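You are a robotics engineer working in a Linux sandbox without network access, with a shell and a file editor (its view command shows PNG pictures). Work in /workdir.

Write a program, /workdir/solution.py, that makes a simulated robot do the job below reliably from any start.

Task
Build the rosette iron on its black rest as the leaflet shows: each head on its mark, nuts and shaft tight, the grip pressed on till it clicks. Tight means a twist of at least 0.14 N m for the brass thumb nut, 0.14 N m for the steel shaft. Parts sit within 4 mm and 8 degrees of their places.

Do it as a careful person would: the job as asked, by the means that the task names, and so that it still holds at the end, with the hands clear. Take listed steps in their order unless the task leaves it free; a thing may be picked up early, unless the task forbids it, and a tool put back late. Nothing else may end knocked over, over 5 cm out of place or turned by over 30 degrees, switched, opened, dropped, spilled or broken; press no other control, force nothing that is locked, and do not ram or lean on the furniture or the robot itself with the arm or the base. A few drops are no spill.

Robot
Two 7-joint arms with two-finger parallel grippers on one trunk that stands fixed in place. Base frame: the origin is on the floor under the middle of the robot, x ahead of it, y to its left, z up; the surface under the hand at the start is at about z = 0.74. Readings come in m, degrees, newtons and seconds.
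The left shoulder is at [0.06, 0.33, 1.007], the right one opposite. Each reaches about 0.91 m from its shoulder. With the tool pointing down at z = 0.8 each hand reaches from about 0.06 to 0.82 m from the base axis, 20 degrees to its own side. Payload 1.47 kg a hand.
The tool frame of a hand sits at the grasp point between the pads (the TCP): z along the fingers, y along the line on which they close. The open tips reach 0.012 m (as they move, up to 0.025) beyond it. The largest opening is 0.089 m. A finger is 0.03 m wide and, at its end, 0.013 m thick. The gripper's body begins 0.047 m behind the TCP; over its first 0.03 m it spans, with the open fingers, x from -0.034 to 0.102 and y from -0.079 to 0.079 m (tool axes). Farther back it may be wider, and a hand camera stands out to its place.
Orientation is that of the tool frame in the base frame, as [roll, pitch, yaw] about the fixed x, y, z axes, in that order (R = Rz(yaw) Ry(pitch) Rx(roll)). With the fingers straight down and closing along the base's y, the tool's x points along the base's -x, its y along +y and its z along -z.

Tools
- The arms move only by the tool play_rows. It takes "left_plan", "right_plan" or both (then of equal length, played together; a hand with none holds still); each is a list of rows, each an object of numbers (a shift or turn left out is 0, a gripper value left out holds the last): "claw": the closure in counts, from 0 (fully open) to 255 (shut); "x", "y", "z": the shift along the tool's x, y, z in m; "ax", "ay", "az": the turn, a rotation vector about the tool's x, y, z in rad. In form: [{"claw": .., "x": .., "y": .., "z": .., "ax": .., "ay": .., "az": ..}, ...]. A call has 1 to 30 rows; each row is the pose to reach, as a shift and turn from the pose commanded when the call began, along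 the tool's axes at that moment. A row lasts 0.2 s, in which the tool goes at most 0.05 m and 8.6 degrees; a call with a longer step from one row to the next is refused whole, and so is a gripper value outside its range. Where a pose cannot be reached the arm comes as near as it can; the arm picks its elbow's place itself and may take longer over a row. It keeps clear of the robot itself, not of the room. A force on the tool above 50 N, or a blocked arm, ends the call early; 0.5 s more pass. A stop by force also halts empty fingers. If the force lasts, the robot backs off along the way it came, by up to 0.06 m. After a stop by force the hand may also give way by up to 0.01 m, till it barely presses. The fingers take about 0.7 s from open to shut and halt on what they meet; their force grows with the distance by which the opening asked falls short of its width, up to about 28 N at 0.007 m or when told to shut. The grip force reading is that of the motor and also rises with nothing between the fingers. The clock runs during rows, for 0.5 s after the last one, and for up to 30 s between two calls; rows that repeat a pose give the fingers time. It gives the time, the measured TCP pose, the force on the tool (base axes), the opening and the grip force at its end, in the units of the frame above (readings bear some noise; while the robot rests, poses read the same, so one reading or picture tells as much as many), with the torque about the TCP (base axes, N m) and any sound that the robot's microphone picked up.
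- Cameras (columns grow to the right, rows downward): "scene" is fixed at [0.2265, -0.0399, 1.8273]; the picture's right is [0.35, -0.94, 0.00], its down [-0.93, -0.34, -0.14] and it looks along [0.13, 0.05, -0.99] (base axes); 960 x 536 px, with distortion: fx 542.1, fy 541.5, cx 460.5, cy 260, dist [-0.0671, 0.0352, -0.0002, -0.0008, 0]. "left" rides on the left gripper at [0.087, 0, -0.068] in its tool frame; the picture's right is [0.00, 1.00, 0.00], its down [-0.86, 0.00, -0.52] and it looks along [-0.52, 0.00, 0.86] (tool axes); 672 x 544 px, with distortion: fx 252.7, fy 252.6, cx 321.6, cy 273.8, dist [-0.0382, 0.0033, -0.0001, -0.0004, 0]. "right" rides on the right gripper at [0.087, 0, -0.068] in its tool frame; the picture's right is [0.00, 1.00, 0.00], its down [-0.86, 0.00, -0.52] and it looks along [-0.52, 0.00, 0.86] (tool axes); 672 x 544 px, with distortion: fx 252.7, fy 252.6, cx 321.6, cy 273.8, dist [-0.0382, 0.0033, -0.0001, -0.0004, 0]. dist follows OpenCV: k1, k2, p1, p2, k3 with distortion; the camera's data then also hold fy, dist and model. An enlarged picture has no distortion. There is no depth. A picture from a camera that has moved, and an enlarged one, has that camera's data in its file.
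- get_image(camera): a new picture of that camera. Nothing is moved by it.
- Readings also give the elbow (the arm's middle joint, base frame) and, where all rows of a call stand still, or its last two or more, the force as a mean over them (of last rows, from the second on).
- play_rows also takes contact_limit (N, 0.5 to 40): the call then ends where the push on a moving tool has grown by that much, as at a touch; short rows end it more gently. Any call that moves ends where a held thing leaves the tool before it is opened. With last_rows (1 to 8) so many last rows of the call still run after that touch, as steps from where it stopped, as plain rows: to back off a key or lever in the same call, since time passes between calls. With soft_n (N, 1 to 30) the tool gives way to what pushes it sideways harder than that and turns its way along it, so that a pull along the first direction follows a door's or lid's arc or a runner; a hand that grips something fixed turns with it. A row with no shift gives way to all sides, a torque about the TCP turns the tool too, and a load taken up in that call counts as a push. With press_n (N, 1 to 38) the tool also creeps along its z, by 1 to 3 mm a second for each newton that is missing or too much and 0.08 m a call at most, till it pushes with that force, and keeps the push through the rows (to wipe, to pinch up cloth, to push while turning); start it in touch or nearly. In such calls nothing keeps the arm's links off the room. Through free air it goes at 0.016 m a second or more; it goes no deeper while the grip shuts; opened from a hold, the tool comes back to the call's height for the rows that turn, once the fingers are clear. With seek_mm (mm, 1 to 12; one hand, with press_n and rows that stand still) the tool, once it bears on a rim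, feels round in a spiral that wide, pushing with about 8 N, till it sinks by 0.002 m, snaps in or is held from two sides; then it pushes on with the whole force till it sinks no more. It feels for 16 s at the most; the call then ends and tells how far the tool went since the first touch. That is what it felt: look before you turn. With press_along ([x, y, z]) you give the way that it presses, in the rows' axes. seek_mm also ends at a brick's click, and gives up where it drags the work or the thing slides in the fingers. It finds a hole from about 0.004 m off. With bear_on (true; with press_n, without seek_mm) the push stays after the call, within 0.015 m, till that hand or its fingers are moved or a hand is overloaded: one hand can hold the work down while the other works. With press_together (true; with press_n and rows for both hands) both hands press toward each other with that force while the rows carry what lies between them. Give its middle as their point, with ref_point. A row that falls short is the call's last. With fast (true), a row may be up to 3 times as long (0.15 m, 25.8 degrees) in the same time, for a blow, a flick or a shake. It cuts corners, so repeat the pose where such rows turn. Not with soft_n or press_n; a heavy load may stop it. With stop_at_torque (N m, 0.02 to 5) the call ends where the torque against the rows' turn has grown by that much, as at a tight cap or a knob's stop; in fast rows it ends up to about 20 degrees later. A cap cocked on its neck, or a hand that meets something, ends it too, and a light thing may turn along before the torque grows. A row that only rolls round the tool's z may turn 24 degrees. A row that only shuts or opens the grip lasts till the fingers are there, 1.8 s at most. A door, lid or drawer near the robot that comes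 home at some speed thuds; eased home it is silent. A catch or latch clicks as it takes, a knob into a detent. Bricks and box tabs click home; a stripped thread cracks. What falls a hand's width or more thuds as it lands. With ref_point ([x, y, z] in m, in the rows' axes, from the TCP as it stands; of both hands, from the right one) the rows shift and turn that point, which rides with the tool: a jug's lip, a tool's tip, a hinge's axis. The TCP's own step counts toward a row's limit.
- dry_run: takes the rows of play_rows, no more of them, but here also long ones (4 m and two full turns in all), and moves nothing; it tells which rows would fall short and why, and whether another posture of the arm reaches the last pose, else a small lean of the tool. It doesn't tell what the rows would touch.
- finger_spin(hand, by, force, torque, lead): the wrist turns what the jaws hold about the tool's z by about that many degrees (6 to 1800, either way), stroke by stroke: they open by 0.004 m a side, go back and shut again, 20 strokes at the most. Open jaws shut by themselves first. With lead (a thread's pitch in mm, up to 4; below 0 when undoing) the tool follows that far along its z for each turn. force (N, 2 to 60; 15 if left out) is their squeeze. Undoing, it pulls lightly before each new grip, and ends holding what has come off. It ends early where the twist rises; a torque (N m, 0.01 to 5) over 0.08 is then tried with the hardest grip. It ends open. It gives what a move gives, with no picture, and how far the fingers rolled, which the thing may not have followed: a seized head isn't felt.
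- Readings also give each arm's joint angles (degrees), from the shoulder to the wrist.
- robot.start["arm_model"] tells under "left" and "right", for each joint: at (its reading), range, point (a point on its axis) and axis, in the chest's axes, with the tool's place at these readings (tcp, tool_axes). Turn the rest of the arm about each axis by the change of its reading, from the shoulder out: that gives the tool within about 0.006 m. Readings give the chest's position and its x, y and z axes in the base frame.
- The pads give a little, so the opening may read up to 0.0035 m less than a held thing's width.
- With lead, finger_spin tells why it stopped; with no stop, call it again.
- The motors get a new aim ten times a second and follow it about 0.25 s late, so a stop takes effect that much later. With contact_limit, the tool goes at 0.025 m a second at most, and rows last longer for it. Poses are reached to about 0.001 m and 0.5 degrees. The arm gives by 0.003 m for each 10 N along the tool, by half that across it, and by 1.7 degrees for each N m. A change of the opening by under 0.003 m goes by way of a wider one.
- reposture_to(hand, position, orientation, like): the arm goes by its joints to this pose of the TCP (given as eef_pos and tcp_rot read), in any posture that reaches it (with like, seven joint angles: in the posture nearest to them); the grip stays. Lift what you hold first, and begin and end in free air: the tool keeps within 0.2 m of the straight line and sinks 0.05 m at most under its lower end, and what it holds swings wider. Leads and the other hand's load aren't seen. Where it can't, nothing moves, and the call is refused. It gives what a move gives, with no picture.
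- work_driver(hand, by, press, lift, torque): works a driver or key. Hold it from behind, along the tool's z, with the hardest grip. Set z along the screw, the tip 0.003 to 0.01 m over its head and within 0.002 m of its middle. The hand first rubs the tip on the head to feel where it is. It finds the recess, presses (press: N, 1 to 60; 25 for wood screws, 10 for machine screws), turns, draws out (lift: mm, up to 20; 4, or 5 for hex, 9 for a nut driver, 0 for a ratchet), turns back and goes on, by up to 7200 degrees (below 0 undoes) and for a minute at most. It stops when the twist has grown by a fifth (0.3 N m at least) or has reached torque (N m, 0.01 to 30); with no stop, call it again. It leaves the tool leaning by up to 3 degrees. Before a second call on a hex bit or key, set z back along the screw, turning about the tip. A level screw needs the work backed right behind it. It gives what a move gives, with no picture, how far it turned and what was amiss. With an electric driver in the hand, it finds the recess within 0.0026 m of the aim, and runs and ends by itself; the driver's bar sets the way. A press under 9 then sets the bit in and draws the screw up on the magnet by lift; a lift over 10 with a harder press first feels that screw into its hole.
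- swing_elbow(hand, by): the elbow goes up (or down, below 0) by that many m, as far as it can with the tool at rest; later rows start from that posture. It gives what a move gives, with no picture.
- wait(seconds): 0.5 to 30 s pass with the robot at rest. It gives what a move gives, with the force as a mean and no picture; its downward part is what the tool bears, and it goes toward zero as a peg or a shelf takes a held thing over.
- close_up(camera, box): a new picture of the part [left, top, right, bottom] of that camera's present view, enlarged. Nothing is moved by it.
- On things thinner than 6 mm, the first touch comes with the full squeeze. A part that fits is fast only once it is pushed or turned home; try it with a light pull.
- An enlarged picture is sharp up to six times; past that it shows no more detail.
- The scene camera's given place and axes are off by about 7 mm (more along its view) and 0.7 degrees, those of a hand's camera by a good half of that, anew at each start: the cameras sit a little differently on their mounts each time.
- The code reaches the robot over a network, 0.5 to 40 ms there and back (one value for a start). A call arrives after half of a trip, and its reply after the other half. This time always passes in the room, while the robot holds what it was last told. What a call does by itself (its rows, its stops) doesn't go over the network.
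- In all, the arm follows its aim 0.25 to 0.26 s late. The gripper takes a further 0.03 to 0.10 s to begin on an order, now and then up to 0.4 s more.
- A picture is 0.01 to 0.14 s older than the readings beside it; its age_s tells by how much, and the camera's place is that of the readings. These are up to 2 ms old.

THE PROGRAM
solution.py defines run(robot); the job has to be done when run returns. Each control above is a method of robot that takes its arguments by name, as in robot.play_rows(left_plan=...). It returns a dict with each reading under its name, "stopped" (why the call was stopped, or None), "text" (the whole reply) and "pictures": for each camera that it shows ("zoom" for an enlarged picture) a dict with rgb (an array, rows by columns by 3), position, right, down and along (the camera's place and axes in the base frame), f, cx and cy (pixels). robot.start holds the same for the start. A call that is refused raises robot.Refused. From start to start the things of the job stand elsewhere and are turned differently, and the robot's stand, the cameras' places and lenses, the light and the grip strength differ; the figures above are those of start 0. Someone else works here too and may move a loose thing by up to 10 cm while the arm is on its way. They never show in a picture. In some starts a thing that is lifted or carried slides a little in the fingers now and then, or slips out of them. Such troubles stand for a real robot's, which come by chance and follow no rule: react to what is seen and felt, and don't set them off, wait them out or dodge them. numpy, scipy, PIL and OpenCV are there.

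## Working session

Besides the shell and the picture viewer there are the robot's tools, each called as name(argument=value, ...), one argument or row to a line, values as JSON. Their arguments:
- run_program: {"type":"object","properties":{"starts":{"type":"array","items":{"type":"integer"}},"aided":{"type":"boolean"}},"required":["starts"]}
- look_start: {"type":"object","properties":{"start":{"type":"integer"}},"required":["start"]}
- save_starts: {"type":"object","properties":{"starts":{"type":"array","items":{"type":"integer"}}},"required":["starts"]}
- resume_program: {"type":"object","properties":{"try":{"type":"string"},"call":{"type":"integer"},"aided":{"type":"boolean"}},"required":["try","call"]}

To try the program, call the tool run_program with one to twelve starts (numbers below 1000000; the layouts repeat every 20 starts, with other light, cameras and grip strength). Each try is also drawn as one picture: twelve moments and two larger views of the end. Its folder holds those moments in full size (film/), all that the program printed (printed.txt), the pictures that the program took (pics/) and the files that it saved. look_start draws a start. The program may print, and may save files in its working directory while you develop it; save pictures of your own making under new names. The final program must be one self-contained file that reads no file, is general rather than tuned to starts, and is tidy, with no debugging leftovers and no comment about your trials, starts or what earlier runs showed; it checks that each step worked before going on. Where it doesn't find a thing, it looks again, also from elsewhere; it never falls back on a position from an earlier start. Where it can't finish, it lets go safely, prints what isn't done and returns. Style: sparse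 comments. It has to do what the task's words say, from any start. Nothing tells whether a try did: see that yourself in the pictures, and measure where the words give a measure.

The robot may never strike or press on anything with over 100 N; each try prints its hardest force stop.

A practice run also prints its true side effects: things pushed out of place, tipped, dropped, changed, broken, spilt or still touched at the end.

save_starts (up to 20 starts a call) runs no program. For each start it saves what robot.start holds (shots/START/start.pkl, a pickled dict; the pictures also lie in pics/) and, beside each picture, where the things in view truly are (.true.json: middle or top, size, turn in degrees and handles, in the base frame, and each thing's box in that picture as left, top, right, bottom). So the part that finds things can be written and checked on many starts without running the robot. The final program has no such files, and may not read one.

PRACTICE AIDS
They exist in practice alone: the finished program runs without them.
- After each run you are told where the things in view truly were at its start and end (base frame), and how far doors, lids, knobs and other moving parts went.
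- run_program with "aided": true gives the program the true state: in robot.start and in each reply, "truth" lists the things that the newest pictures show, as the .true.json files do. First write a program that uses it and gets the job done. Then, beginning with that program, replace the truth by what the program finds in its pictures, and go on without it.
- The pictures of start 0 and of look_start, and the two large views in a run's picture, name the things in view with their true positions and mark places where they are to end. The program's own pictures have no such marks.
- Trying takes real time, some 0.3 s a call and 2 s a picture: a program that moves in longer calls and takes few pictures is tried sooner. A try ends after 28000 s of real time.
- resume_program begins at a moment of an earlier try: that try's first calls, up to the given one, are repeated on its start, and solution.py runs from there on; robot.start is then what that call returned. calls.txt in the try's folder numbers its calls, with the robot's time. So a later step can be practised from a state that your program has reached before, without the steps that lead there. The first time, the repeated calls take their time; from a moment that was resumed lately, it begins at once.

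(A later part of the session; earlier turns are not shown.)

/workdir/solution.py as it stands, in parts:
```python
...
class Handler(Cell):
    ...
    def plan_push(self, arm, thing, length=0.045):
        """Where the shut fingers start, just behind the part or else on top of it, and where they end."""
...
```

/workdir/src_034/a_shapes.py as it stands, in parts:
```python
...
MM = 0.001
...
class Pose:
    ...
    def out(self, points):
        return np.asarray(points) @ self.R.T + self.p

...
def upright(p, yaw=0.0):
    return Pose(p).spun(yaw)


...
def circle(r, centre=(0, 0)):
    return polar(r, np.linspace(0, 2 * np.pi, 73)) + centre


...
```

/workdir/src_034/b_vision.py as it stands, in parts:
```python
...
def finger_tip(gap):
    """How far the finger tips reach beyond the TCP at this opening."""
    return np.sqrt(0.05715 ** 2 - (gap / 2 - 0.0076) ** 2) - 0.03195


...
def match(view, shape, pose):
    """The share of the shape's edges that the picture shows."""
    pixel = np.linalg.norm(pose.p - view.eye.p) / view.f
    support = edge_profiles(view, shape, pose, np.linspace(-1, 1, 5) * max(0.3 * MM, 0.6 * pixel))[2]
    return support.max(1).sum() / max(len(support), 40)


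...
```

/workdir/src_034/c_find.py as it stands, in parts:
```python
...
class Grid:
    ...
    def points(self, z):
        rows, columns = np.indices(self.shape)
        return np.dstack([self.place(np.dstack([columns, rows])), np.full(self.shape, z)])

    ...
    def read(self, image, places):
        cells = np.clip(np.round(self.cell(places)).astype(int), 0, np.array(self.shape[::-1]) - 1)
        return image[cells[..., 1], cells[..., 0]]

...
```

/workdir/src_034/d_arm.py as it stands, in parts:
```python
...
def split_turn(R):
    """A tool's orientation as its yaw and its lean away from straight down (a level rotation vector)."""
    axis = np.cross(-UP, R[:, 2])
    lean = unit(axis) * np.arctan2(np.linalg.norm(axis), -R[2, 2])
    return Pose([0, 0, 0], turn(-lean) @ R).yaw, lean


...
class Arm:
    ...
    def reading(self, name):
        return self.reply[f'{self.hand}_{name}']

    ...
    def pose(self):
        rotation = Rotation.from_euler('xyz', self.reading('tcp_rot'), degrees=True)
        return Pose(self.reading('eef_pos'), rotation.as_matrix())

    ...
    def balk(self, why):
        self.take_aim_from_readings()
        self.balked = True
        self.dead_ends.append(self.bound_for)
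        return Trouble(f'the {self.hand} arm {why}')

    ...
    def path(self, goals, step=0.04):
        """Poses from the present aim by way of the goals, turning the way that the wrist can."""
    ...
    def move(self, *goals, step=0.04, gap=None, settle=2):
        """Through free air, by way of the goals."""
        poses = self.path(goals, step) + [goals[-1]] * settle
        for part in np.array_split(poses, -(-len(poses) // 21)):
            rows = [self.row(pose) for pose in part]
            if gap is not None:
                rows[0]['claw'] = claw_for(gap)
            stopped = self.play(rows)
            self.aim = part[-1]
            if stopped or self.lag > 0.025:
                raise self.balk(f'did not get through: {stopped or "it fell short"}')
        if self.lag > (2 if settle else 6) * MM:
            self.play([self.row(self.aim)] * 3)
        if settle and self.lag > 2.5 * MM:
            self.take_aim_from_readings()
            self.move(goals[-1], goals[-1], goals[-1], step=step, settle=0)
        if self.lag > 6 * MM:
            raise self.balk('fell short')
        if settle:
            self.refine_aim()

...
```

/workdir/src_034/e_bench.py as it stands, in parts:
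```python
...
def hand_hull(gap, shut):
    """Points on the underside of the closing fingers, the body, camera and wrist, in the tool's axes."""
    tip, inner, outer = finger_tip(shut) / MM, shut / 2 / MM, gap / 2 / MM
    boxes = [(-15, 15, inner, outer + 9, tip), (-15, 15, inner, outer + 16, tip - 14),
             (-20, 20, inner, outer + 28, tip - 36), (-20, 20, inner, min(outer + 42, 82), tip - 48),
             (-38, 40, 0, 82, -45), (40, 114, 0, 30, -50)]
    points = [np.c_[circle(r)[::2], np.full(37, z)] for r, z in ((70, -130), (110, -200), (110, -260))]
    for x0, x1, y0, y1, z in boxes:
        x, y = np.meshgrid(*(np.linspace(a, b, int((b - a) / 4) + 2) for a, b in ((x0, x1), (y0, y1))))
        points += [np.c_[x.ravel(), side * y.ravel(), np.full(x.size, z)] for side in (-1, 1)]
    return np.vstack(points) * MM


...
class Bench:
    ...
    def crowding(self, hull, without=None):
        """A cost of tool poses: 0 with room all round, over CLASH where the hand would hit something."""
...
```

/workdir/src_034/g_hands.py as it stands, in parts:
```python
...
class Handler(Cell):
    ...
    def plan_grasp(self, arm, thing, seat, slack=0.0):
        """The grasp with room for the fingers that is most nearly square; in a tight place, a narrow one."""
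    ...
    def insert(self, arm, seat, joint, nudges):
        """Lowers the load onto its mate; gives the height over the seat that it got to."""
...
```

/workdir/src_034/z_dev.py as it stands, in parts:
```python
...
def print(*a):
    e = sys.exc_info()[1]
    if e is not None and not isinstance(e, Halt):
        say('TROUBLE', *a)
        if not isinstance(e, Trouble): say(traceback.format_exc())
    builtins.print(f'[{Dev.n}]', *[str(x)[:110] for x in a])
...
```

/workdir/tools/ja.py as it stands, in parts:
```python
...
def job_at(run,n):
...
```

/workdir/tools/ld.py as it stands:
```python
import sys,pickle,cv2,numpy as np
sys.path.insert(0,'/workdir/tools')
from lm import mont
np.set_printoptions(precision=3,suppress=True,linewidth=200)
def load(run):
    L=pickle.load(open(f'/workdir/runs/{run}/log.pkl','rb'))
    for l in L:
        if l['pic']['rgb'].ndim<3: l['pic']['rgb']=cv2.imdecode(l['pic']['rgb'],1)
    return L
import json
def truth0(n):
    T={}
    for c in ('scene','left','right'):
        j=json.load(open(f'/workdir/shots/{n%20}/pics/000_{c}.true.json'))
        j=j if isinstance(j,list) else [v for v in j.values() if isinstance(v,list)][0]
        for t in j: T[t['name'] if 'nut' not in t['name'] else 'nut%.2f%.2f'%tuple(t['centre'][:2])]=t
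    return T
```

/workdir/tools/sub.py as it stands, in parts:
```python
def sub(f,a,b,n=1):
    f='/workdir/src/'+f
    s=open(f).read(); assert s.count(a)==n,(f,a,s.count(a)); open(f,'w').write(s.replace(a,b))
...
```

View /workdir/runs/035_start142/film.png

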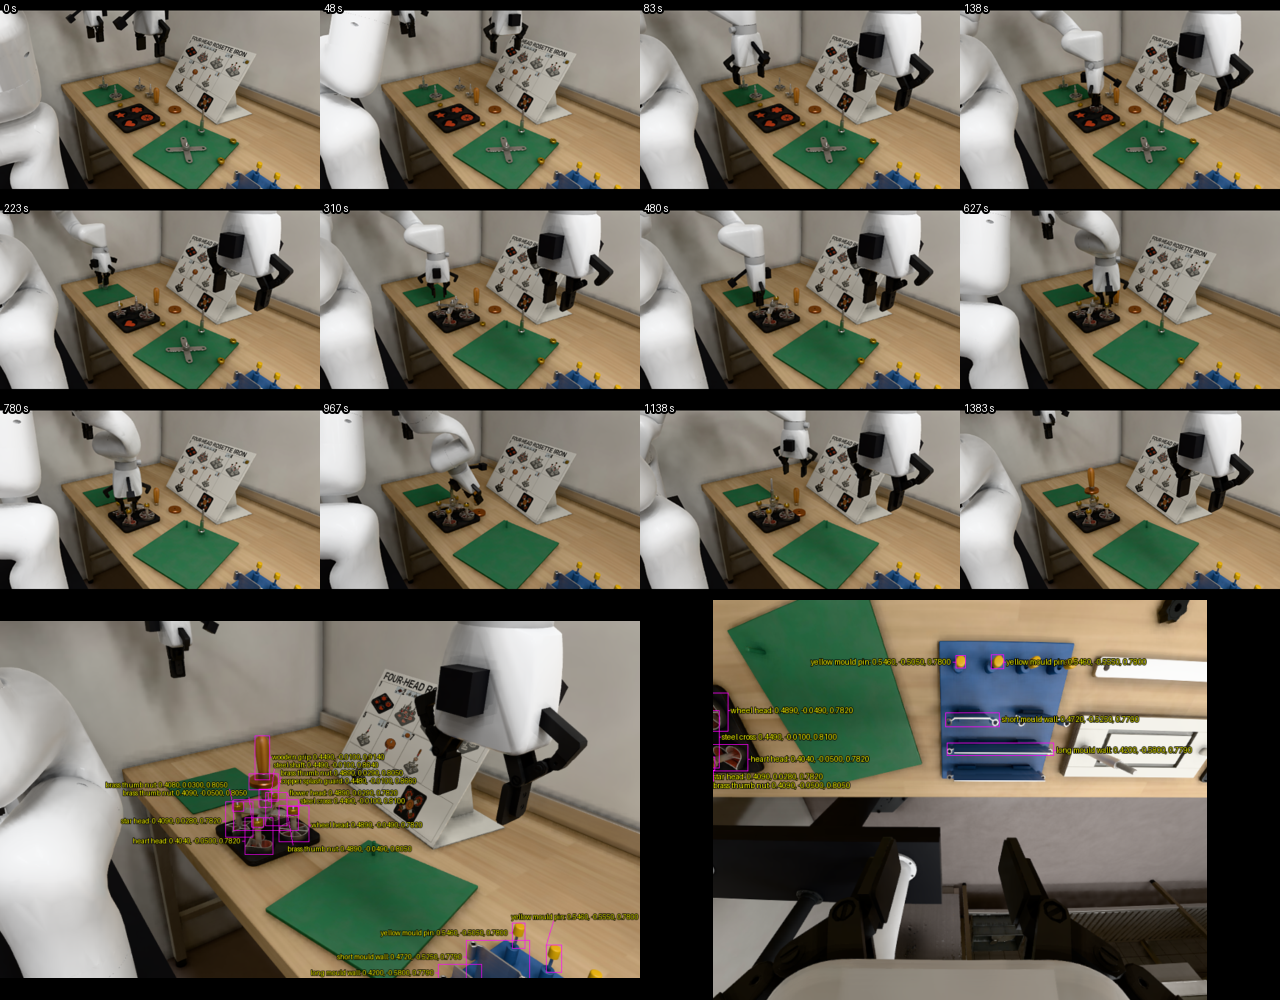

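```bash
cd /workdir && sed -n 120,334p src/h_job.py; grep -n "def disc" -A4 src/*.py; grep -n "def circle" -A4 src/*.py
```

```text
        def make(yaw):
            ends = [seat.spun(yaw - way) * hand for way in (0, orbit)]
            roomy = all(arm.spare_reach(self.short_of(end, thing)) > 0.01 and abs(arm.twist(end)) < 150 for end in ends)
            return ends[0] if roomy and arm.posture(ends[1]) is not None else None

        now = split_turn(arm.aim.R)[0]
        options = [(abs(swing) / 200, now + swing) for swing in range(-180, 180, 15)]
        swept = [(hand.inverse() * upright([0, 0, 0], -share * orbit) * hand).out(BODY) for share in (0, 0.33, 0.67, 1)]
        tool = self.choose(arm, options, np.vstack(swept), thing, make)
        self.go_near(arm, self.short_of(tool, thing) * Pose([0, 0, -0.012]), opening)
        view = arm.look(np.vstack([self.bench.built[other].bounds(0) for other in (name, *self.mates(name))]))
        for mate in self.mates(name):
            self.locate(view, mate)
        centre = self.seat(name, arm).p + UP * (height + 4 * MM)
        tool = Pose(tool.p + centre - seat.p, tool.R)
        above = self.short_of(tool, thing)
        arm.move(above)
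        if arm.touch(tool, 5, 3 * MM) and np.linalg.norm(arm.pose.p - tool.p) > 1.5 * MM:
            arm.move(above, step=0.02)
            raise Trouble(f'the fingers did not get round the {thing.kind}')
        thing.failures.pop()
        span = (arm.twist(tool) - orbit, arm.twist(tool)) if lean else (-150, 150)
        return arm, Stance(centre, hand.inverse().p, np.round(hand.R.T @ -UP, 9), opening, *span)

    def run_down(self, arm, stance, degrees, pitch):
        strokes = int(np.ceil(degrees / 300))
        for _ in range(strokes):
            if arm.drive(stance, degrees / strokes, 24, PUSH, pitch, SNUG):
                break

    def pull_tight(self, arm, stance, stroke, push):
        """Turns on slowly till the twist is felt, and felt again at once."""
        for limit in [TIGHT] * 3 + [0.85 * TIGHT] * 5:
            if arm.drive(stance, stroke, stroke / 26, push, 0, limit) and arm.drive(stance, 39, 3, push, 0, limit):
                return
        raise Trouble('the thread does not come tight')

    def head_error(self, arm, head):
        """How far a head is turned off its mark, anticlockwise."""
        thing = self.bench.built[head]
        view = arm.look(thing.bounds(3 * MM))
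        spun = [thing.pose.spun(yaw) for yaw in range(0, thing.shape.period, 3)]
        starts = scan([view], thing.shape, spun, lattice(np.eye(3), 1, 1, 0))
        pose, score = best_fit([view], thing.shape, starts, (1, 1, 0.2, 0.2, 0.2, 4))
        if score < 0.2:
            raise Trouble(f'the {head} head is not seen')
        thing.pose = pose
        return wrap(pose.yaw - arm.rest.yaw, thing.shape.period)

    def true_up(self, arm, head, stance):
        """Turns a head onto its mark by its loose nut, which it follows when slightly lifted."""
        error, follows = self.head_error(arm, head) - 0.8, 1.0
        for _ in range(8):
            if abs(error) < 2.2:
                break
            stroke = np.clip(error / follows, -130, 50)
            stance = stance._replace(centre=np.r_[self.bench.built[head].pose.p[:2], stance.centre[2]])
            arm.drive(stance, stroke, max(3, abs(stroke) / 25), -LIFT, 0, SNUG if stroke > 0 else None)
            before, error = error, self.head_error(arm, head) - 0.8
            follows = np.clip((before - error) / stroke, 0.7 * follows, 1)

    def tighten_nut(self, name):
        """The head tends to turn along, so it is turned back before the nut is pulled tight."""
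        head, nut = name.split()[0], self.bench.built[name]
        arm, stance = self.straddle(name, 4 * MM, PARTS['nut'].width * MM)
        if name not in self.started:
            self.started.add(name)
            self.run_down(arm, stance, 360 * NUT_TURNS - 80, NUT_PITCH)
        for _ in range(4):
            self.true_up(arm, head, stance)
            self.pull_tight(arm, stance, 108, PUSH)
            if abs(self.head_error(arm, head)) < 4:
                self.fast.add(name)
                break
            arm.drive(stance, -70, 4, PUSH)
        nut.pose = self.seat(name, arm)
        self.withdraw(arm, nut)
        if name not in self.fast:
            raise Trouble(f'the {head} head does not stay on its mark')

    def tighten_shaft(self, name):
        """Runs it down by the stem, then takes the knurled foot from aslant, where the fingers have more purchase."""
        shaft = self.bench.built[name]
        arm, stance = self.straddle(name, 42 * MM, PARTS['shaft'].width * MM)
        self.run_down(arm, stance, 360 * SHAFT_TURNS + 360, SHAFT_PITCH)
        shaft.pose = self.seat(name, arm)
        self.withdraw(arm, shaft)
        arm, stance = self.straddle(name, 4 * MM, 23 * MM, -36, 7 * MM, 54)
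        self.pull_tight(arm, stance, 54, 0)
        self.fast.add(name)
        self.withdraw(arm, shaft)

    def press_grip(self, name):
        """Presses on the grip's top, unless it has already clicked home in the fingers."""
        grip = self.bench.built[name]
        if self.clicked() and grip.pose.p[2] < self.seat(name, self.arms[0]).p[2] + 3 * MM:
            self.fast.add(name)
            return
        arm = self.nearest_arm(grip, grip.pose)
        seat = self.seat(name, arm)
        top = pointing_down(seat.p + UP * (grip.shape.height + finger_tip(0)), split_turn(arm.aim.R)[0])
        self.go_near(arm, top.raised(JOINTS['grip'].high + 0.012))
        arm.grip()
        for force in (6, 12, 20):
            felt = arm.touch(top.raised(-0.018), force, MM)
            if felt and abs(arm.pose.p[2] - top.p[2]) < 3 * MM and (self.clicked() or force == 20):
                self.fast.add(name)
                break
        arm.move(top.raised(0.04), step=0.02)
        if name not in self.fast:
            raise Trouble('the grip did not click home')

    def clicked(self):
        return any(arm.clicked for arm in self.arms)

    def steps(self):
        """(what, method, part, where it is noted once done), in the leaflet's order."""
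        built, fast = self.bench.built, self.fast
        steps = [(f'the {kind} head on its mark', self.place, kind, built) for kind in HEADS]
        steps += [('the cross on the studs', self.place, 'cross', built)]
        for head in sorted(HEADS, key=lambda kind: self.spare(self.arms[1], (self.bench.rest * SEATS[kind]).p)):
            steps += [(f'a nut on the {head} head', self.place, f'{head} nut', built),
                      (f'the nut on the {head} head tight', self.tighten_nut, f'{head} nut', fast)]
        return steps + [('the shaft on the cross', self.place, 'shaft', built),
                        ('the shaft tight', self.tighten_shaft, 'shaft', fast),
                        ('the guard on the shaft', self.place, 'guard', built),
                        ('the grip on the shaft', self.place, 'grip', built),
                        ('the grip pressed home', self.press_grip, 'grip', fast)]

    def recover(self, name):
        """Frees the hands after a trouble, and looks for what has fallen."""
        for arm in self.arms:
            load, arm.load, where = arm.load, None, arm.pose
            if load:
                arm.grip()
                arm.load = load if arm.gap > 3 * MM else None
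            if arm.balked:
                self.free_arm(arm)
            if arm.load:
                self.set_down(arm, self.bench.rest)
                if self.bench.built and 'cross' not in self.bench.built and self.bench.on_rest(where.p):
                    self.check_heads(arm, self.look_over_rest(arm))
            elif load:
                self.after_fall(arm, name, Thing(load.kind, where * load.pose))

    def look_over_rest(self, arm):
        return self.look_over(arm, self.bench.rest.p, 0.27, split_turn(arm.aim.R)[0])

    def after_fall(self, arm, name, thing):
        bench, kind = self.bench, thing.kind
        start, end = arm.source, thing.middle
        if bench.on_rest(end, 0.06):
            view = self.look_over_rest(arm)
            seat = upright(self.seat(name, arm).p, thing.pose.yaw)
            rise = JOINTS[kind].entry / 2
            starts = scan([view], thing.shape, [seat.raised(rise)], lattice(np.eye(3), 4, 4, rise / MM + 2))
            self.admit(Search(view, bench), Thing(kind, best_fit([view], thing.shape, starts, (3, 3, 3, 4, 4, 6))[0]))
            if 'cross' not in bench.built:
                self.check_heads(arm, view)
            self.take_stock(view, kind)
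        if bench.lacks(kind):
            self.look_for(arm, kind, [start + share * (end - start) for share in (0.1, 0.55, 1, 1.4)])

    def check_heads(self, arm, view):
        for kind in [kind for kind in HEADS if kind in self.bench.built]:
            head = self.bench.built[kind]
            if not (self.locate(view, kind, (2, 2, 0.5, 2, 2, 4)) and self.sits(head, self.seat(kind, arm))):
                self.bench.loose.append(self.bench.built.pop(kind))

    def build(self):
        """Works through the steps; gives those that are not done."""
        steps, failures = self.steps(), Counter()
        while todo := [step for step in steps if step[2] not in step[3]]:
            what, method, name, _ = todo[0]
            if failures[what] >= 14:
                break
            try:
                self.recover(name)
                method(name)
            except Exception as trouble:
                print(f'{what}: {trouble}')
                failures[what] += 7 if isinstance(trouble, Lost) else 1
        return [step[0] for step in todo]

    def clear_hands(self):
        for arm in self.arms:
            for _ in range(2):
                with suppress(Exception):
                    if arm.load:
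                        self.set_down(arm, self.bench.rest)
            with suppress(Exception):
                if arm.load:
                    arm.touch(arm.aim.raised(BENCH - arm.aim.p[2]), 3, 4 * MM)
                    self.withdraw(arm, self.let_go(arm))
            for _ in range(2):
                with suppress(Exception):
                    if arm.balked:
                        self.free_arm(arm)
                    self.park(arm)


def run(robot):
    job = Job(robot)
    for _ in range(3):
        try:
            job.set_up()
            break
        except Exception as trouble:
            print(f'Looking round: {trouble}')
    else:
        print('Not done: no part of the iron is built.')
        return
    left = job.build()
    job.clear_hands()
    print(f'Not done: {"; ".join(left)}.' if left else 'The iron is built.')
src/c_find.py:39:def disc(size):
src/c_find.py-40-    return cv2.getStructuringElement(cv2.MORPH_ELLIPSE, (int(size) | 1,) * 2)
src/c_find.py-41-
src/c_find.py-42-
src/c_find.py-43-def tidy(mask, opening, closing):
src/a_shapes.py:102:def circle(r, centre=(0, 0)):
src/a_shapes.py-103-    return polar(r, np.linspace(0, 2 * np.pi, 73)) + centre
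src/a_shapes.py-104-
src/a_shapes.py-105-
src/a_shapes.py-106-def head_outline(kind):
```

```bash
cd /workdir && cat > /tmp/b.py <<'E'
import re,glob,numpy as np
for f in sorted(glob.glob('runs/03[0-5]_start*/trace.txt')):
    L=open(f).read().split('\n'); out=[]
    for i,l in enumerate(L):
        m=re.match(r'\[(\d+) \d+\]\s+([lr]) (play_rows|reposture_to) (\d+)\s+\[.*?\] \[.*?\] F (\[.*?\]) Mz \S+ gap (\S+)',l)
        if m:
            F=np.array(eval(m.group(5)))
            if np.linalg.norm(F)>5 and int(m.group(4))>=3: out.append((int(m.group(1)),int(m.group(4)),round(float(np.linalg.norm(F)),1),m.group(6)))
    if out: print(f.split('/')[1],len(out),out[:14])
E
timeout 200 python3 /tmp/b.py | cut -c1-420
```

```text
033_start124 1 [(479, 5, 5.4, '0.0202')]
035_start142 35 [(491, 14, 15.4, '0.063'), (492, 3, 14.6, '0.063'), (493, 3, 17.2, '0.063'), (496, 3, 7.7, '0.063'), (497, 3, 7.6, '0.063'), (498, 3, 10.0, '0.063'), (514, 13, 25.7, '0.0627'), (515, 3, 24.9, '0.0627'), (516, 3, 22.8, '0.0629'), (517, 3, 22.2, '0.0629'), (531, 13, 28.9, '0.0624'), (532, 3, 29.7, '0.0624'), (533, 3, 5.6, '0.063'), (548, 13, 8.0, '0.063')]
035_start143 1 [(344, 21, 7.4, '0.0202')]
035_start145 3 [(362, 21, 6.8, '0.0201'), (433, 21, 11.1, '0.0203'), (439, 6, 6.3, '0.0203')]
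```

```bash
cd /workdir && cat > /tmp/e.py <<'E'
import sys; sys.path.insert(0,'tools')
from sub import *
sub('e_bench.py','''    """Points on the underside of the closing fingers, the body, camera and wrist, in the tool's axes."""''',
'''    """Points on the closing fingers, the body, camera and wrist that may face down, in the tool's axes."""''')
sub('e_bench.py','''    points = [np.c_[circle(r)[::2], np.full(37, z)] for r, z in ((70, -130), (110, -200), (110, -260))]
''','''    points = [np.c_[circle(np.interp(z, (-200, -130), (110, 70)))[::2], np.full(37, z)] for z in range(-260, -129, 10)]
    for (x, y), z in product(((-38, 82), (40, 82), (114, 30)), range(-54, -130, -9)):
        points.append(np.c_[np.full(21, x), np.linspace(-y, y, 21), np.full(21, z)])
''')
sub('d_arm.py','''                raise self.balk(f'did not get through: {stopped or "it fell short"}')
''','''                raise self.balk(f'did not get through: {stopped or "it fell short"}')
            if self.lag > 2 * MM and np.linalg.norm(self.reading('wrist_force')) > 7:
                raise self.balk('met something on its way')
''')
E
python3 /tmp/e.py; awk 'length>120' src/[a-y]_*.py; grep -n "BODY\|hand_hull\|hull\[" src/[a-y]*.py | cut -c1-170; cat tools/build.sh; head -20 tools/lv.py; grep -h "picked" runs/03[0-5]_start*/trace.txt | awk '$NF>8' | wc -l;  grep "picked" runs/0[23][0-9]_start*/trace.txt | awk '$NF>8' | tail -30 | cut -c1-150
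```

```text
src/e_bench.py:36:def hand_hull(gap, shut):
src/e_bench.py:52:BODY = np.array([point for point in hand_hull(0.02, 0.02) if point[2] < -0.04])
src/e_bench.py:140:        hull = hull - np.outer(hull[:, 2] > 0.015, [0, 0, MM * close])
src/e_bench.py:141:        margin = np.where(hull[:, 2] > 0.015, MM, 4 * MM)
src/e_bench.py:155:            body = tool.out(BODY)
src/e_bench.py:164:        hull = np.vstack([hand_hull(width, width), load.pose.out(load.shape.cloud[::3])])
src/f_cell.py:148:        self.travel(arm, self.choose(arm, options, hand_hull(0.089, 0.02)))
src/g_hands.py:27:    hull, cloud = hand_hull(part.width * MM + 0.012, part.width * MM), hold.out(shape.cloud[::3])
src/g_hands.py:28:    margin = np.where(hull[:, 2] > 0.015, 1.5 * MM, 6 * MM)
src/g_hands.py:87:        hull = hand_hull(thing.opening, part.width * MM)
src/g_hands.py:88:        tips = hull[hull[:, 2] > 0.015]
src/g_hands.py:92:        tips_crowding, body_crowding = (self.bench.crowding(points, thing) for points in (tips, BODY))
src/g_hands.py:241:        hull, cloud = hand_hull(0, 0), thing.pose.out(thing.shape.cloud[::3])
src/g_hands.py:257:                    low = tool.out(hull[hand[:, 2] < hand[:, 2].min() + top - rise])
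src/g_hands.py:300:        return (self.choose(arm, options, hand_hull(width + 0.012, width)) * hold).raised(-4 * MM)
src/g_hands.py:374:        hull = hand_hull(part.width * MM + 0.012, part.width * MM)
src/h_job.py:127:        swept = [(hand.inverse() * upright([0, 0, 0], -share * orbit) * hand).out(BODY) for share in (0, 0.33, 0.67, 1)]
#!/bin/bash
# usage: build.sh [final | extra files]
cd /workdir
if [ "$1" = final ]; then cat src/[a-y]_*.py > solution.py; else cat src/[a-y]_*.py src/z_dev.py "$@" > solution.py; fi
python3 -c "
import runpy; runpy.run_path('/workdir/solution.py')" && wc -l solution.py
import sys; sys.path.insert(0,'/workdir/tools')
from dv import *
import pickle,glob
from PIL import Image
def views(run,tags=None,ns=None):
    r='/workdir/runs/'+run
    V=pickle.load(open(r+'/views.pkl','rb')); P=sorted(glob.glob(r+'/pics/*zoom.png'),key=lambda f:int(f.split('/')[-1].split('_')[0]))
    for v,f in zip(V,P):
        if (tags is None or v['tag'] in tags) and (ns is None or v['n'] in ns):
            pic=dict(v['pic'],rgb=np.array(Image.open(f).convert('RGB')))
            w=View(pic,v['mount'],v['gain'],Pose(*v['tool']),v['gap']); w.d=v; w.file=f
            yield w
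def save(ims,cols,name='/workdir/v/m.png',sc=1):
    H=max(i.shape[0] for i in ims);W=max(i.shape[1] for i in ims); rows=-(-len(ims)//cols)
    M=np.zeros((rows*H,cols*W,3),np.uint8)
    for k,im in enumerate(ims): M[k//cols*H:k//cols*H+im.shape[0],k%cols*W:k%cols*W+im.shape[1]]=im
    if sc!=1: M=cv2.resize(M,None,fx=sc,fy=sc,interpolation=cv2.INTER_AREA)
    Image.fromarray(M).save(name)
41
runs/032_start108/trace.txt:[267 529]   picked right nut [-7.8 -0.1 28.9] yaw 152.5 tilt 155.8 lean 22
runs/032_start108/trace.txt:[335 678]   picked right nut [-11.4  -0.2  29.3] yaw 0.1 tilt 168.0 lean 12
runs/032_start108/trace.txt:[440 910]   picked right guard [-0.4 -0.6 23. ] yaw 90.2 tilt 179.8 lean 10
runs/032_start109/trace.txt:[69 114]   picked left flower [ 0.  -0.  44.6] yaw -105.0 tilt 179.8 lean 9
runs/032_start109/trace.txt:[337 682]   picked right nut [ 4.3  0.4 16.2] yaw 115.4 tilt 24.0 lean 12
runs/032_start109/trace.txt:[357 722]   picked right nut [-5.9  0.4 22.7] yaw -1.0 tilt 108.0 lean 18
runs/032_start118/trace.txt:[409 873]   picked right guard [ 0.4  0.2 23.3] yaw -44.8 tilt 179.9 lean 10
runs/033_start114/trace.txt:[87 141]   picked left wheel [ 0.6 -0.3 45.6] yaw -30.1 tilt 179.8 lean 10
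runs/033_start114/trace.txt:[135 218]   picked left heart [-0.5 -0.4 45.1] yaw 90.1 tilt 180.0 lean 9
runs/033_start114/trace.txt:[329 629]   picked right nut [-6.2 -0.4 23.6] yaw 0.7 tilt 107.9 lean 18
runs/033_start115/trace.txt:[80 136]   picked left wheel [-0.1 -0.3 43.9] yaw -104.9 tilt 179.9 lean 9
runs/033_start115/trace.txt:[327 656]   picked right nut [15.8  0.1 26.2] yaw 63.4 tilt 150.1 lean 30
runs/033_start117/trace.txt:[198 396]   picked left nut [ 9.   0.1 15.7] yaw -51.1 tilt 35.9 lean 36
runs/033_start117/trace.txt:[434 931]   picked right guard [ 0.5  0.  22.7] yaw -15.1 tilt 179.9 lean 9
runs/033_start119/trace.txt:[247 478]   picked left nut [-6.8  0.9 29. ] yaw 179.8 tilt 162.2 lean 18
runs/033_start119/trace.txt:[424 870]   picked right nut [ 9.5  0.1 14.8] yaw -17.0 tilt 29.8 lean 30
runs/033_start121/trace.txt:[336 685]   picked right nut [12.8 -0.3 27.3] yaw -0.1 tilt 156.0 lean 24
runs/033_start123/trace.txt:[162 282]   picked left nut [ 7.9  0.3 23.1] yaw -179.9 tilt 101.8 lean 12
runs/035_start139/trace.txt:[315 577]   picked left nut [-1.4  0.3 28.3] yaw -179.9 tilt 168.0 lean 12
runs/035_start139/trace.txt:[384 719]   picked right nut [-15.1   0.5  24.4] yaw -10.8 tilt 126.0 lean 9
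runs/035_start141/trace.txt:[277 537]   picked right nut [-0.4  0.3 29.8] yaw -119.6 tilt 168.2 lean 12
runs/035_start141/trace.txt:[349 700]   picked right nut [13.4  0.3 26.5] yaw -117.7 tilt 156.1 lean 24
runs/035_start143/trace.txt:[364 704]   picked right nut [ 9.3 -0.1 16.7] yaw 162.0 tilt 36.1 lean 36
runs/035_start143/trace.txt:[380 739]   picked right nut [-6.  -0.1 23.1] yaw 0.1 tilt 108.0 lean 18
runs/035_start144/trace.txt:[226 435]   picked right nut [-7.1  0.2 22.4] yaw 0.3 tilt 108.0 lean 18
runs/035_start144/trace.txt:[328 639]   picked right nut [-8.8  0.2 29.1] yaw 180.0 tilt 149.8 lean 60
runs/035_start144/trace.txt:[552 1094]   picked right guard [ 0.2  0.3 23.8] yaw -92.6 tilt 179.8 lean 16
runs/035_start148/trace.txt:[404 770]   picked right nut [-10.3  -0.2  28.1] yaw -0.1 tilt 167.9 lean 12
runs/035_start148/trace.txt:[512 1005]   picked right guard [-2.5 -0.2 23. ] yaw 90.1 tilt 179.9 lean 10
runs/035_start149/trace.txt:[53 94]   picked left flower [ 0.6 -0.  45.1] yaw -105.1 tilt 179.9 lean 9
```

```bash
cd /workdir && cat tools/dv.py | head -20; tools/build.sh && cat > /tmp/c.py <<'E'
import sys,re,glob,time; sys.path.insert(0,'tools')
from ja import *
import ja
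G=Bench.crowding.__globals__
new=G['hand_hull']
def old(gap,shut):
    tip, inner, outer = finger_tip(shut) / MM, shut / 2 / MM, gap / 2 / MM
    boxes = [(-15, 15, inner, outer + 9, tip), (-15, 15, inner, outer + 16, tip - 14),
             (-20, 20, inner, outer + 28, tip - 36), (-20, 20, inner, min(outer + 42, 82), tip - 48),
             (-38, 40, 0, 82, -45), (40, 114, 0, 30, -50)]
    points = [np.c_[circle(r)[::2], np.full(37, z)] for r, z in ((70, -130), (110, -200), (110, -260))]
    for x0, x1, y0, y1, z in boxes:
        x, y = np.meshgrid(*(np.linspace(a, b, int((b - a) / 4) + 2) for a, b in ((x0, x1), (y0, y1))))
        points += [np.c_[x.ravel(), side * y.ravel(), np.full(x.size, z)] for side in (-1, 1)]
    return np.vstack(points) * MM
def use(f):
    G['hand_hull']=f; G['BODY']=np.array([p for p in f(0.02,0.02) if p[2]<-0.04]); G['righting'].cache_clear()
cases=[('035_start142',490,'guard'),('035_start142',512,'guard')]
for a in sys.argv[1:]:
    run,n,k=a.split(':'); cases.append((run,int(n),k))
for run,n,kind in cases:
    j=job_at(run,n); arm=[a for a in j.arms if a.hand==j.last['hand']][0]
    L=[l for l in open(f'runs/{run}/trace.txt') if 'measure '+kind in l and int(l[1:].split()[0])<=n][-1]
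    p=np.array([float(x) for x in re.search(r'\[([-\d\. ]+)\] yaw',L).group(1).split()])/1000
    for name,f in (('old',old),('new',new)):
        use(f)
        t=min([t for t in j.bench.loose if t.kind==kind],key=lambda t:np.linalg.norm(t.pose.p-p)); t.hemmed_in=False
        if float(re.search(r'tilt ([\d.]+)',L).group(1))<1: t.pose=upright(p)
        t0=time.time()
        try:
            tool=j.plan_grasp(arm,t,j.bench.rest); r=f'{(tool.p*1000).round(0)} yaw {split_turn(tool.R)[0]:.0f} lean {180-tool.tilt:.0f} hemmed {t.hemmed_in}'
        except NoRoom as e: r='NoRoom'
        print(run,n,kind,name,r,f'{time.time()-t0:.1f}s',flush=True)
E
timeout 500 python3 /tmp/c.py 035_start144:328:nut 035_start143:364:nut 035_start144:552:guard 033_start117:198:nut 033_start119:424:nut 033_start115:327:nut 033_start121:336:nut 035_start141:349:nut 035_start148:512:guard
```

```text
import sys; sys.path.insert(0,'/workdir/tools')
from ld import *
import glob
for f in sorted(glob.glob('/workdir/src/[a-y]_*.py')): exec(compile(open(f).read(),f,'exec'))
def overlay(view,items,sc=1,crop=None):
    im=cv2.resize(view.picture['rgb'],None,fx=sc,fy=sc,interpolation=cv2.INTER_CUBIC).copy()
    for shape,pose in items:
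        P,N,S=edge_profiles(view,shape,pose,np.linspace(-1,1,5)*0.3e-3)
        for uv,s in zip((view.project(P)+0.5)*sc-0.5,S.max(1) if len(P) else []):
            cv2.circle(im,tuple(np.round(uv*16).astype(int)),14,(0,255,255) if s>0.3 else (255,0,255),-1,cv2.LINE_AA,4)
    if crop:
        shape,pose=items[0]; u,v=(view.project(pose.out([0,0,shape.height/3]))*sc).astype(int); c=crop//2
        im=cv2.copyMakeBorder(im,c*2,c*2,c*2,c*2,0); u=int(np.clip(u,-c,672*sc+c-1)); v=int(np.clip(v,-c,544*sc+c-1)); im=im[v+c:v+3*c,u+c:u+3*c]
    return im
def kind_of(n):
    for k in list(HEADS)+['cross','nut','shaft','guard','grip']:
        if k in n: return k
2243 solution.py
035_start142 490 guard old [559. -38. 767.] yaw 0 lean 30 hemmed True 3.2s
035_start142 490 guard new NoRoom 3.6s
035_start142 512 guard old [566. -33. 765.] yaw 30 lean 0 hemmed True 3.8s
035_start142 512 guard new [566. -33. 765.] yaw 30 lean 0 hemmed True 3.9s
035_start144 328 nut old [ 454. -399.  772.] yaw -165 lean 60 hemmed False 0.9s
035_start144 328 nut new [ 451. -400.  770.] yaw -165 lean 48 hemmed False 1.1s
035_start143 364 nut old [387. -74. 779.] yaw 44 lean 36 hemmed False 1.8s
035_start143 364 nut new [387. -74. 779.] yaw 44 lean 36 hemmed False 1.7s
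035_start144 552 guard old [ 395. -132.  771.] yaw -93 lean 16 hemmed False 0.4s
035_start144 552 guard new [ 395. -134.  771.] yaw -93 lean 10 hemmed False 0.5s
033_start117 198 nut old [ 403. -177.  778.] yaw -145 lean 36 hemmed False 2.1s
033_start117 198 nut new [ 403. -177.  778.] yaw -145 lean 36 hemmed False 2.2s
033_start119 424 nut old [604. -44. 772.] yaw 165 lean 30 hemmed False 1.2s
033_start119 424 nut new [604. -44. 772.] yaw 165 lean 30 hemmed False 1.2s
033_start115 327 nut old [ 491. -285.  771.] yaw 60 lean 30 hemmed False 10.6s
033_start115 327 nut new [ 491. -285.  771.] yaw 60 lean 30 hemmed False 14.6s
033_start121 336 nut old [ 797. -108.  770.] yaw -120 lean 24 hemmed False 3.0s
033_start121 336 nut new [ 797. -108.  770.] yaw -120 lean 24 hemmed False 4.7s
035_start141 349 nut old [ 797. -108.  771.] yaw -120 lean 24 hemmed False 3.6s
035_start141 349 nut new [ 797. -108.  771.] yaw -120 lean 24 hemmed False 4.7s
035_start148 512 guard old [ 485. -243.  769.] yaw 94 lean 10 hemmed False 0.6s
035_start148 512 guard new [ 485. -243.  769.] yaw 94 lean 10 hemmed False 0.8s
```

```bash
cd /workdir && cat > /tmp/d.py <<'E'
import sys,re,glob,time; sys.path.insert(0,'tools')
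from ja import *
j=job_at('035_start142',490)
t=[t for t in j.bench.loose if t.kind=='guard'][0]; t.pose=upright([0.5576,-0.038,0.7396])
for arm in j.arms:
    t.hemmed_in=False
    try:
        tool=j.plan_grasp(arm,t,j.bench.rest); print(arm.hand,'grasp',tool.p.round(3),split_turn(tool.R)[0],180-tool.tilt)
    except NoRoom: print(arm.hand,'noroom')
    t0=time.time()
    try:
        s,e,top=j.plan_push(arm,t); print('push',s.p.round(3),e.p.round(3),split_turn(s.R)[0],180-s.tilt,top,time.time()-t0)
    except NoRoom: print('no push')
E
timeout 300 python3 /tmp/d.py; tail -3 solution.py
```

```text
left noroom
no push
right noroom
no push
        say(traceback.format_exc()); raise
    finally:
        print('t', Dev.t, 'calls', Dev.n, 'cpu', round(time.process_time()))
```

run_program(
  starts=[142,144],
  aided=true,
)

```text
start 142: the program ran to its end; ended at 1086 s after 567 calls; force stops 0; side effects: none; picture: runs/036_start142/film.png
truly, at the start (base frame, m): star head middle [0.624, 0.121, 0.773], turned 179.0 degrees; heart head middle [0.48, 0.347, 0.778], turned 112.0 degrees; wheel head middle [0.472, 0.196, 0.778], turned -47.0 degrees; flower head middle [0.626, 0.229, 0.773], turned -113.0 degrees; steel cross middle [0.483, -0.293, 0.763], turned -77.0 degrees; copper splash guard middle [0.63, -0.056, 0.745], turned 54.0 degrees; brass thumb nut middle [0.454, 0.116, 0.746], turned -141.0 degrees; brass thumb nut middle [0.527, -0.4, 0.754], turned -41.0 degrees; brass thumb nut middle [0.515, -0.122, 0.746], turned 115.0 degrees; brass thumb nut middle [0.636, -0.358, 0.754], turned -40.0 degrees; steel shaft middle [0.587, -0.256, 0.799], turned -77.0 degrees; wooden grip middle [0.595, 0.034, 0.782], turned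 -45.0 degrees; green silicone mat middle [0.461, 0.263, 0.742], turned -90.0 degrees; green drying board middle [0.492, -0.291, 0.759], turned -77.0 degrees; black iron rest middle [0.45, -0.01, 0.746], turned -90.0 degrees; yellow mould pin middle [0.546, -0.505, 0.78], turned -90.0 degrees
truly, at the end (base frame, m): star head middle [0.409, 0.028, 0.782], turned 125.0 degrees; heart head middle [0.405, -0.048, 0.782], turned -93.0 degrees; wheel head middle [0.49, -0.05, 0.782], turned -46.0 degrees; flower head middle [0.491, 0.029, 0.782], turned -91.0 degrees; steel cross middle [0.451, -0.01, 0.81], turned -90.0 degrees; copper splash guard middle [0.452, -0.01, 0.866], turned 63.0 degrees; brass thumb nut middle [0.491, 0.029, 0.805], turned 156.0 degrees; brass thumb nut middle [0.41, -0.049, 0.805], turned -14.0 degrees; brass thumb nut middle [0.411, 0.03, 0.805], turned 122.0 degrees; brass thumb nut middle [0.49, -0.05, 0.805], turned -18.0 degrees; steel shaft middle [0.451, -0.01, 0.864], turned -42.0 degrees; wooden grip middle [0.451, -0.01, 0.914], turned -59.0 degrees; short mould wall middle [0.472, -0.525, 0.779], turned -90.0 degrees; yellow mould pin middle [0.546, -0.505, 0.78], turned -90.0 degrees; long mould wall middle [0.42, -0.58, 0.779], turned -90.0 degrees; yellow mould pin middle [0.546, -0.555, 0.78], turned -90.0 degrees
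[567] The iron is built.
[567] t 1086.2 calls 567 cpu 95

start 144: the program ran to its end; ended at 1010 s after 496 calls; force stops 0; side effects: none; picture: runs/036_start144/film.png
truly, at the start (base frame, m): star head middle [0.625, 0.196, 0.773], turned 14.0 degrees; heart head middle [0.6, 0.067, 0.773], turned -81.0 degrees; wheel head middle [0.479, 0.279, 0.778], turned 101.0 degrees; flower head middle [0.443, 0.394, 0.773], turned 30.0 degrees; steel cross middle [0.508, -0.29, 0.763], turned 86.0 degrees; copper splash guard middle [0.372, -0.248, 0.753], turned -76.0 degrees; brass thumb nut middle [0.338, -0.112, 0.746], turned 22.0 degrees; brass thumb nut middle [0.631, -0.356, 0.75], turned 91.0 degrees; brass thumb nut middle [0.677, -0.273, 0.746], turned -118.0 degrees; brass thumb nut middle [0.425, -0.408, 0.746], turned 140.0 degrees; steel shaft middle [0.585, -0.243, 0.799], turned -90.0 degrees; wooden grip middle [0.421, -0.332, 0.79], turned -155.0 degrees; green silicone mat middle [0.443, 0.216, 0.742], turned -91.0 degrees; black iron rest middle [0.45, -0.01, 0.746], turned -90.0 degrees; green drying board middle [0.485, -0.255, 0.759], turned -90.0 degrees; iron leaflet middle [0.812, 0.007, 0.873], turned -98.0 degrees
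truly, at the end (base frame, m): star head middle [0.41, 0.031, 0.782], turned -17.0 degrees; heart head middle [0.405, -0.05, 0.782], turned -90.0 degrees; wheel head middle [0.49, -0.049, 0.782], turned 89.0 degrees; flower head middle [0.489, 0.03, 0.782], turned -29.0 degrees; steel cross middle [0.45, -0.011, 0.81], turned 90.0 degrees; copper splash guard middle [0.449, -0.01, 0.866], turned -63.0 degrees; brass thumb nut middle [0.489, 0.03, 0.805], turned 18.0 degrees; brass thumb nut middle [0.409, 0.028, 0.805], turned 87.0 degrees; brass thumb nut middle [0.41, -0.05, 0.805], turned -108.0 degrees; brass thumb nut middle [0.49, -0.049, 0.805], turned -164.0 degrees; steel shaft middle [0.45, -0.011, 0.864], turned -56.0 degrees; wooden grip middle [0.45, -0.011, 0.914], turned -126.0 degrees; short mould wall middle [0.472, -0.525, 0.779], turned -90.0 degrees; yellow mould pin middle [0.546, -0.506, 0.78], turned -90.0 degrees; long mould wall middle [0.42, -0.58, 0.779], turned -90.0 degrees; yellow mould pin middle [0.546, -0.555, 0.78], turned -90.0 degrees
[496] The iron is built.
[496] t 1010.0 calls 496 cpu 113
```

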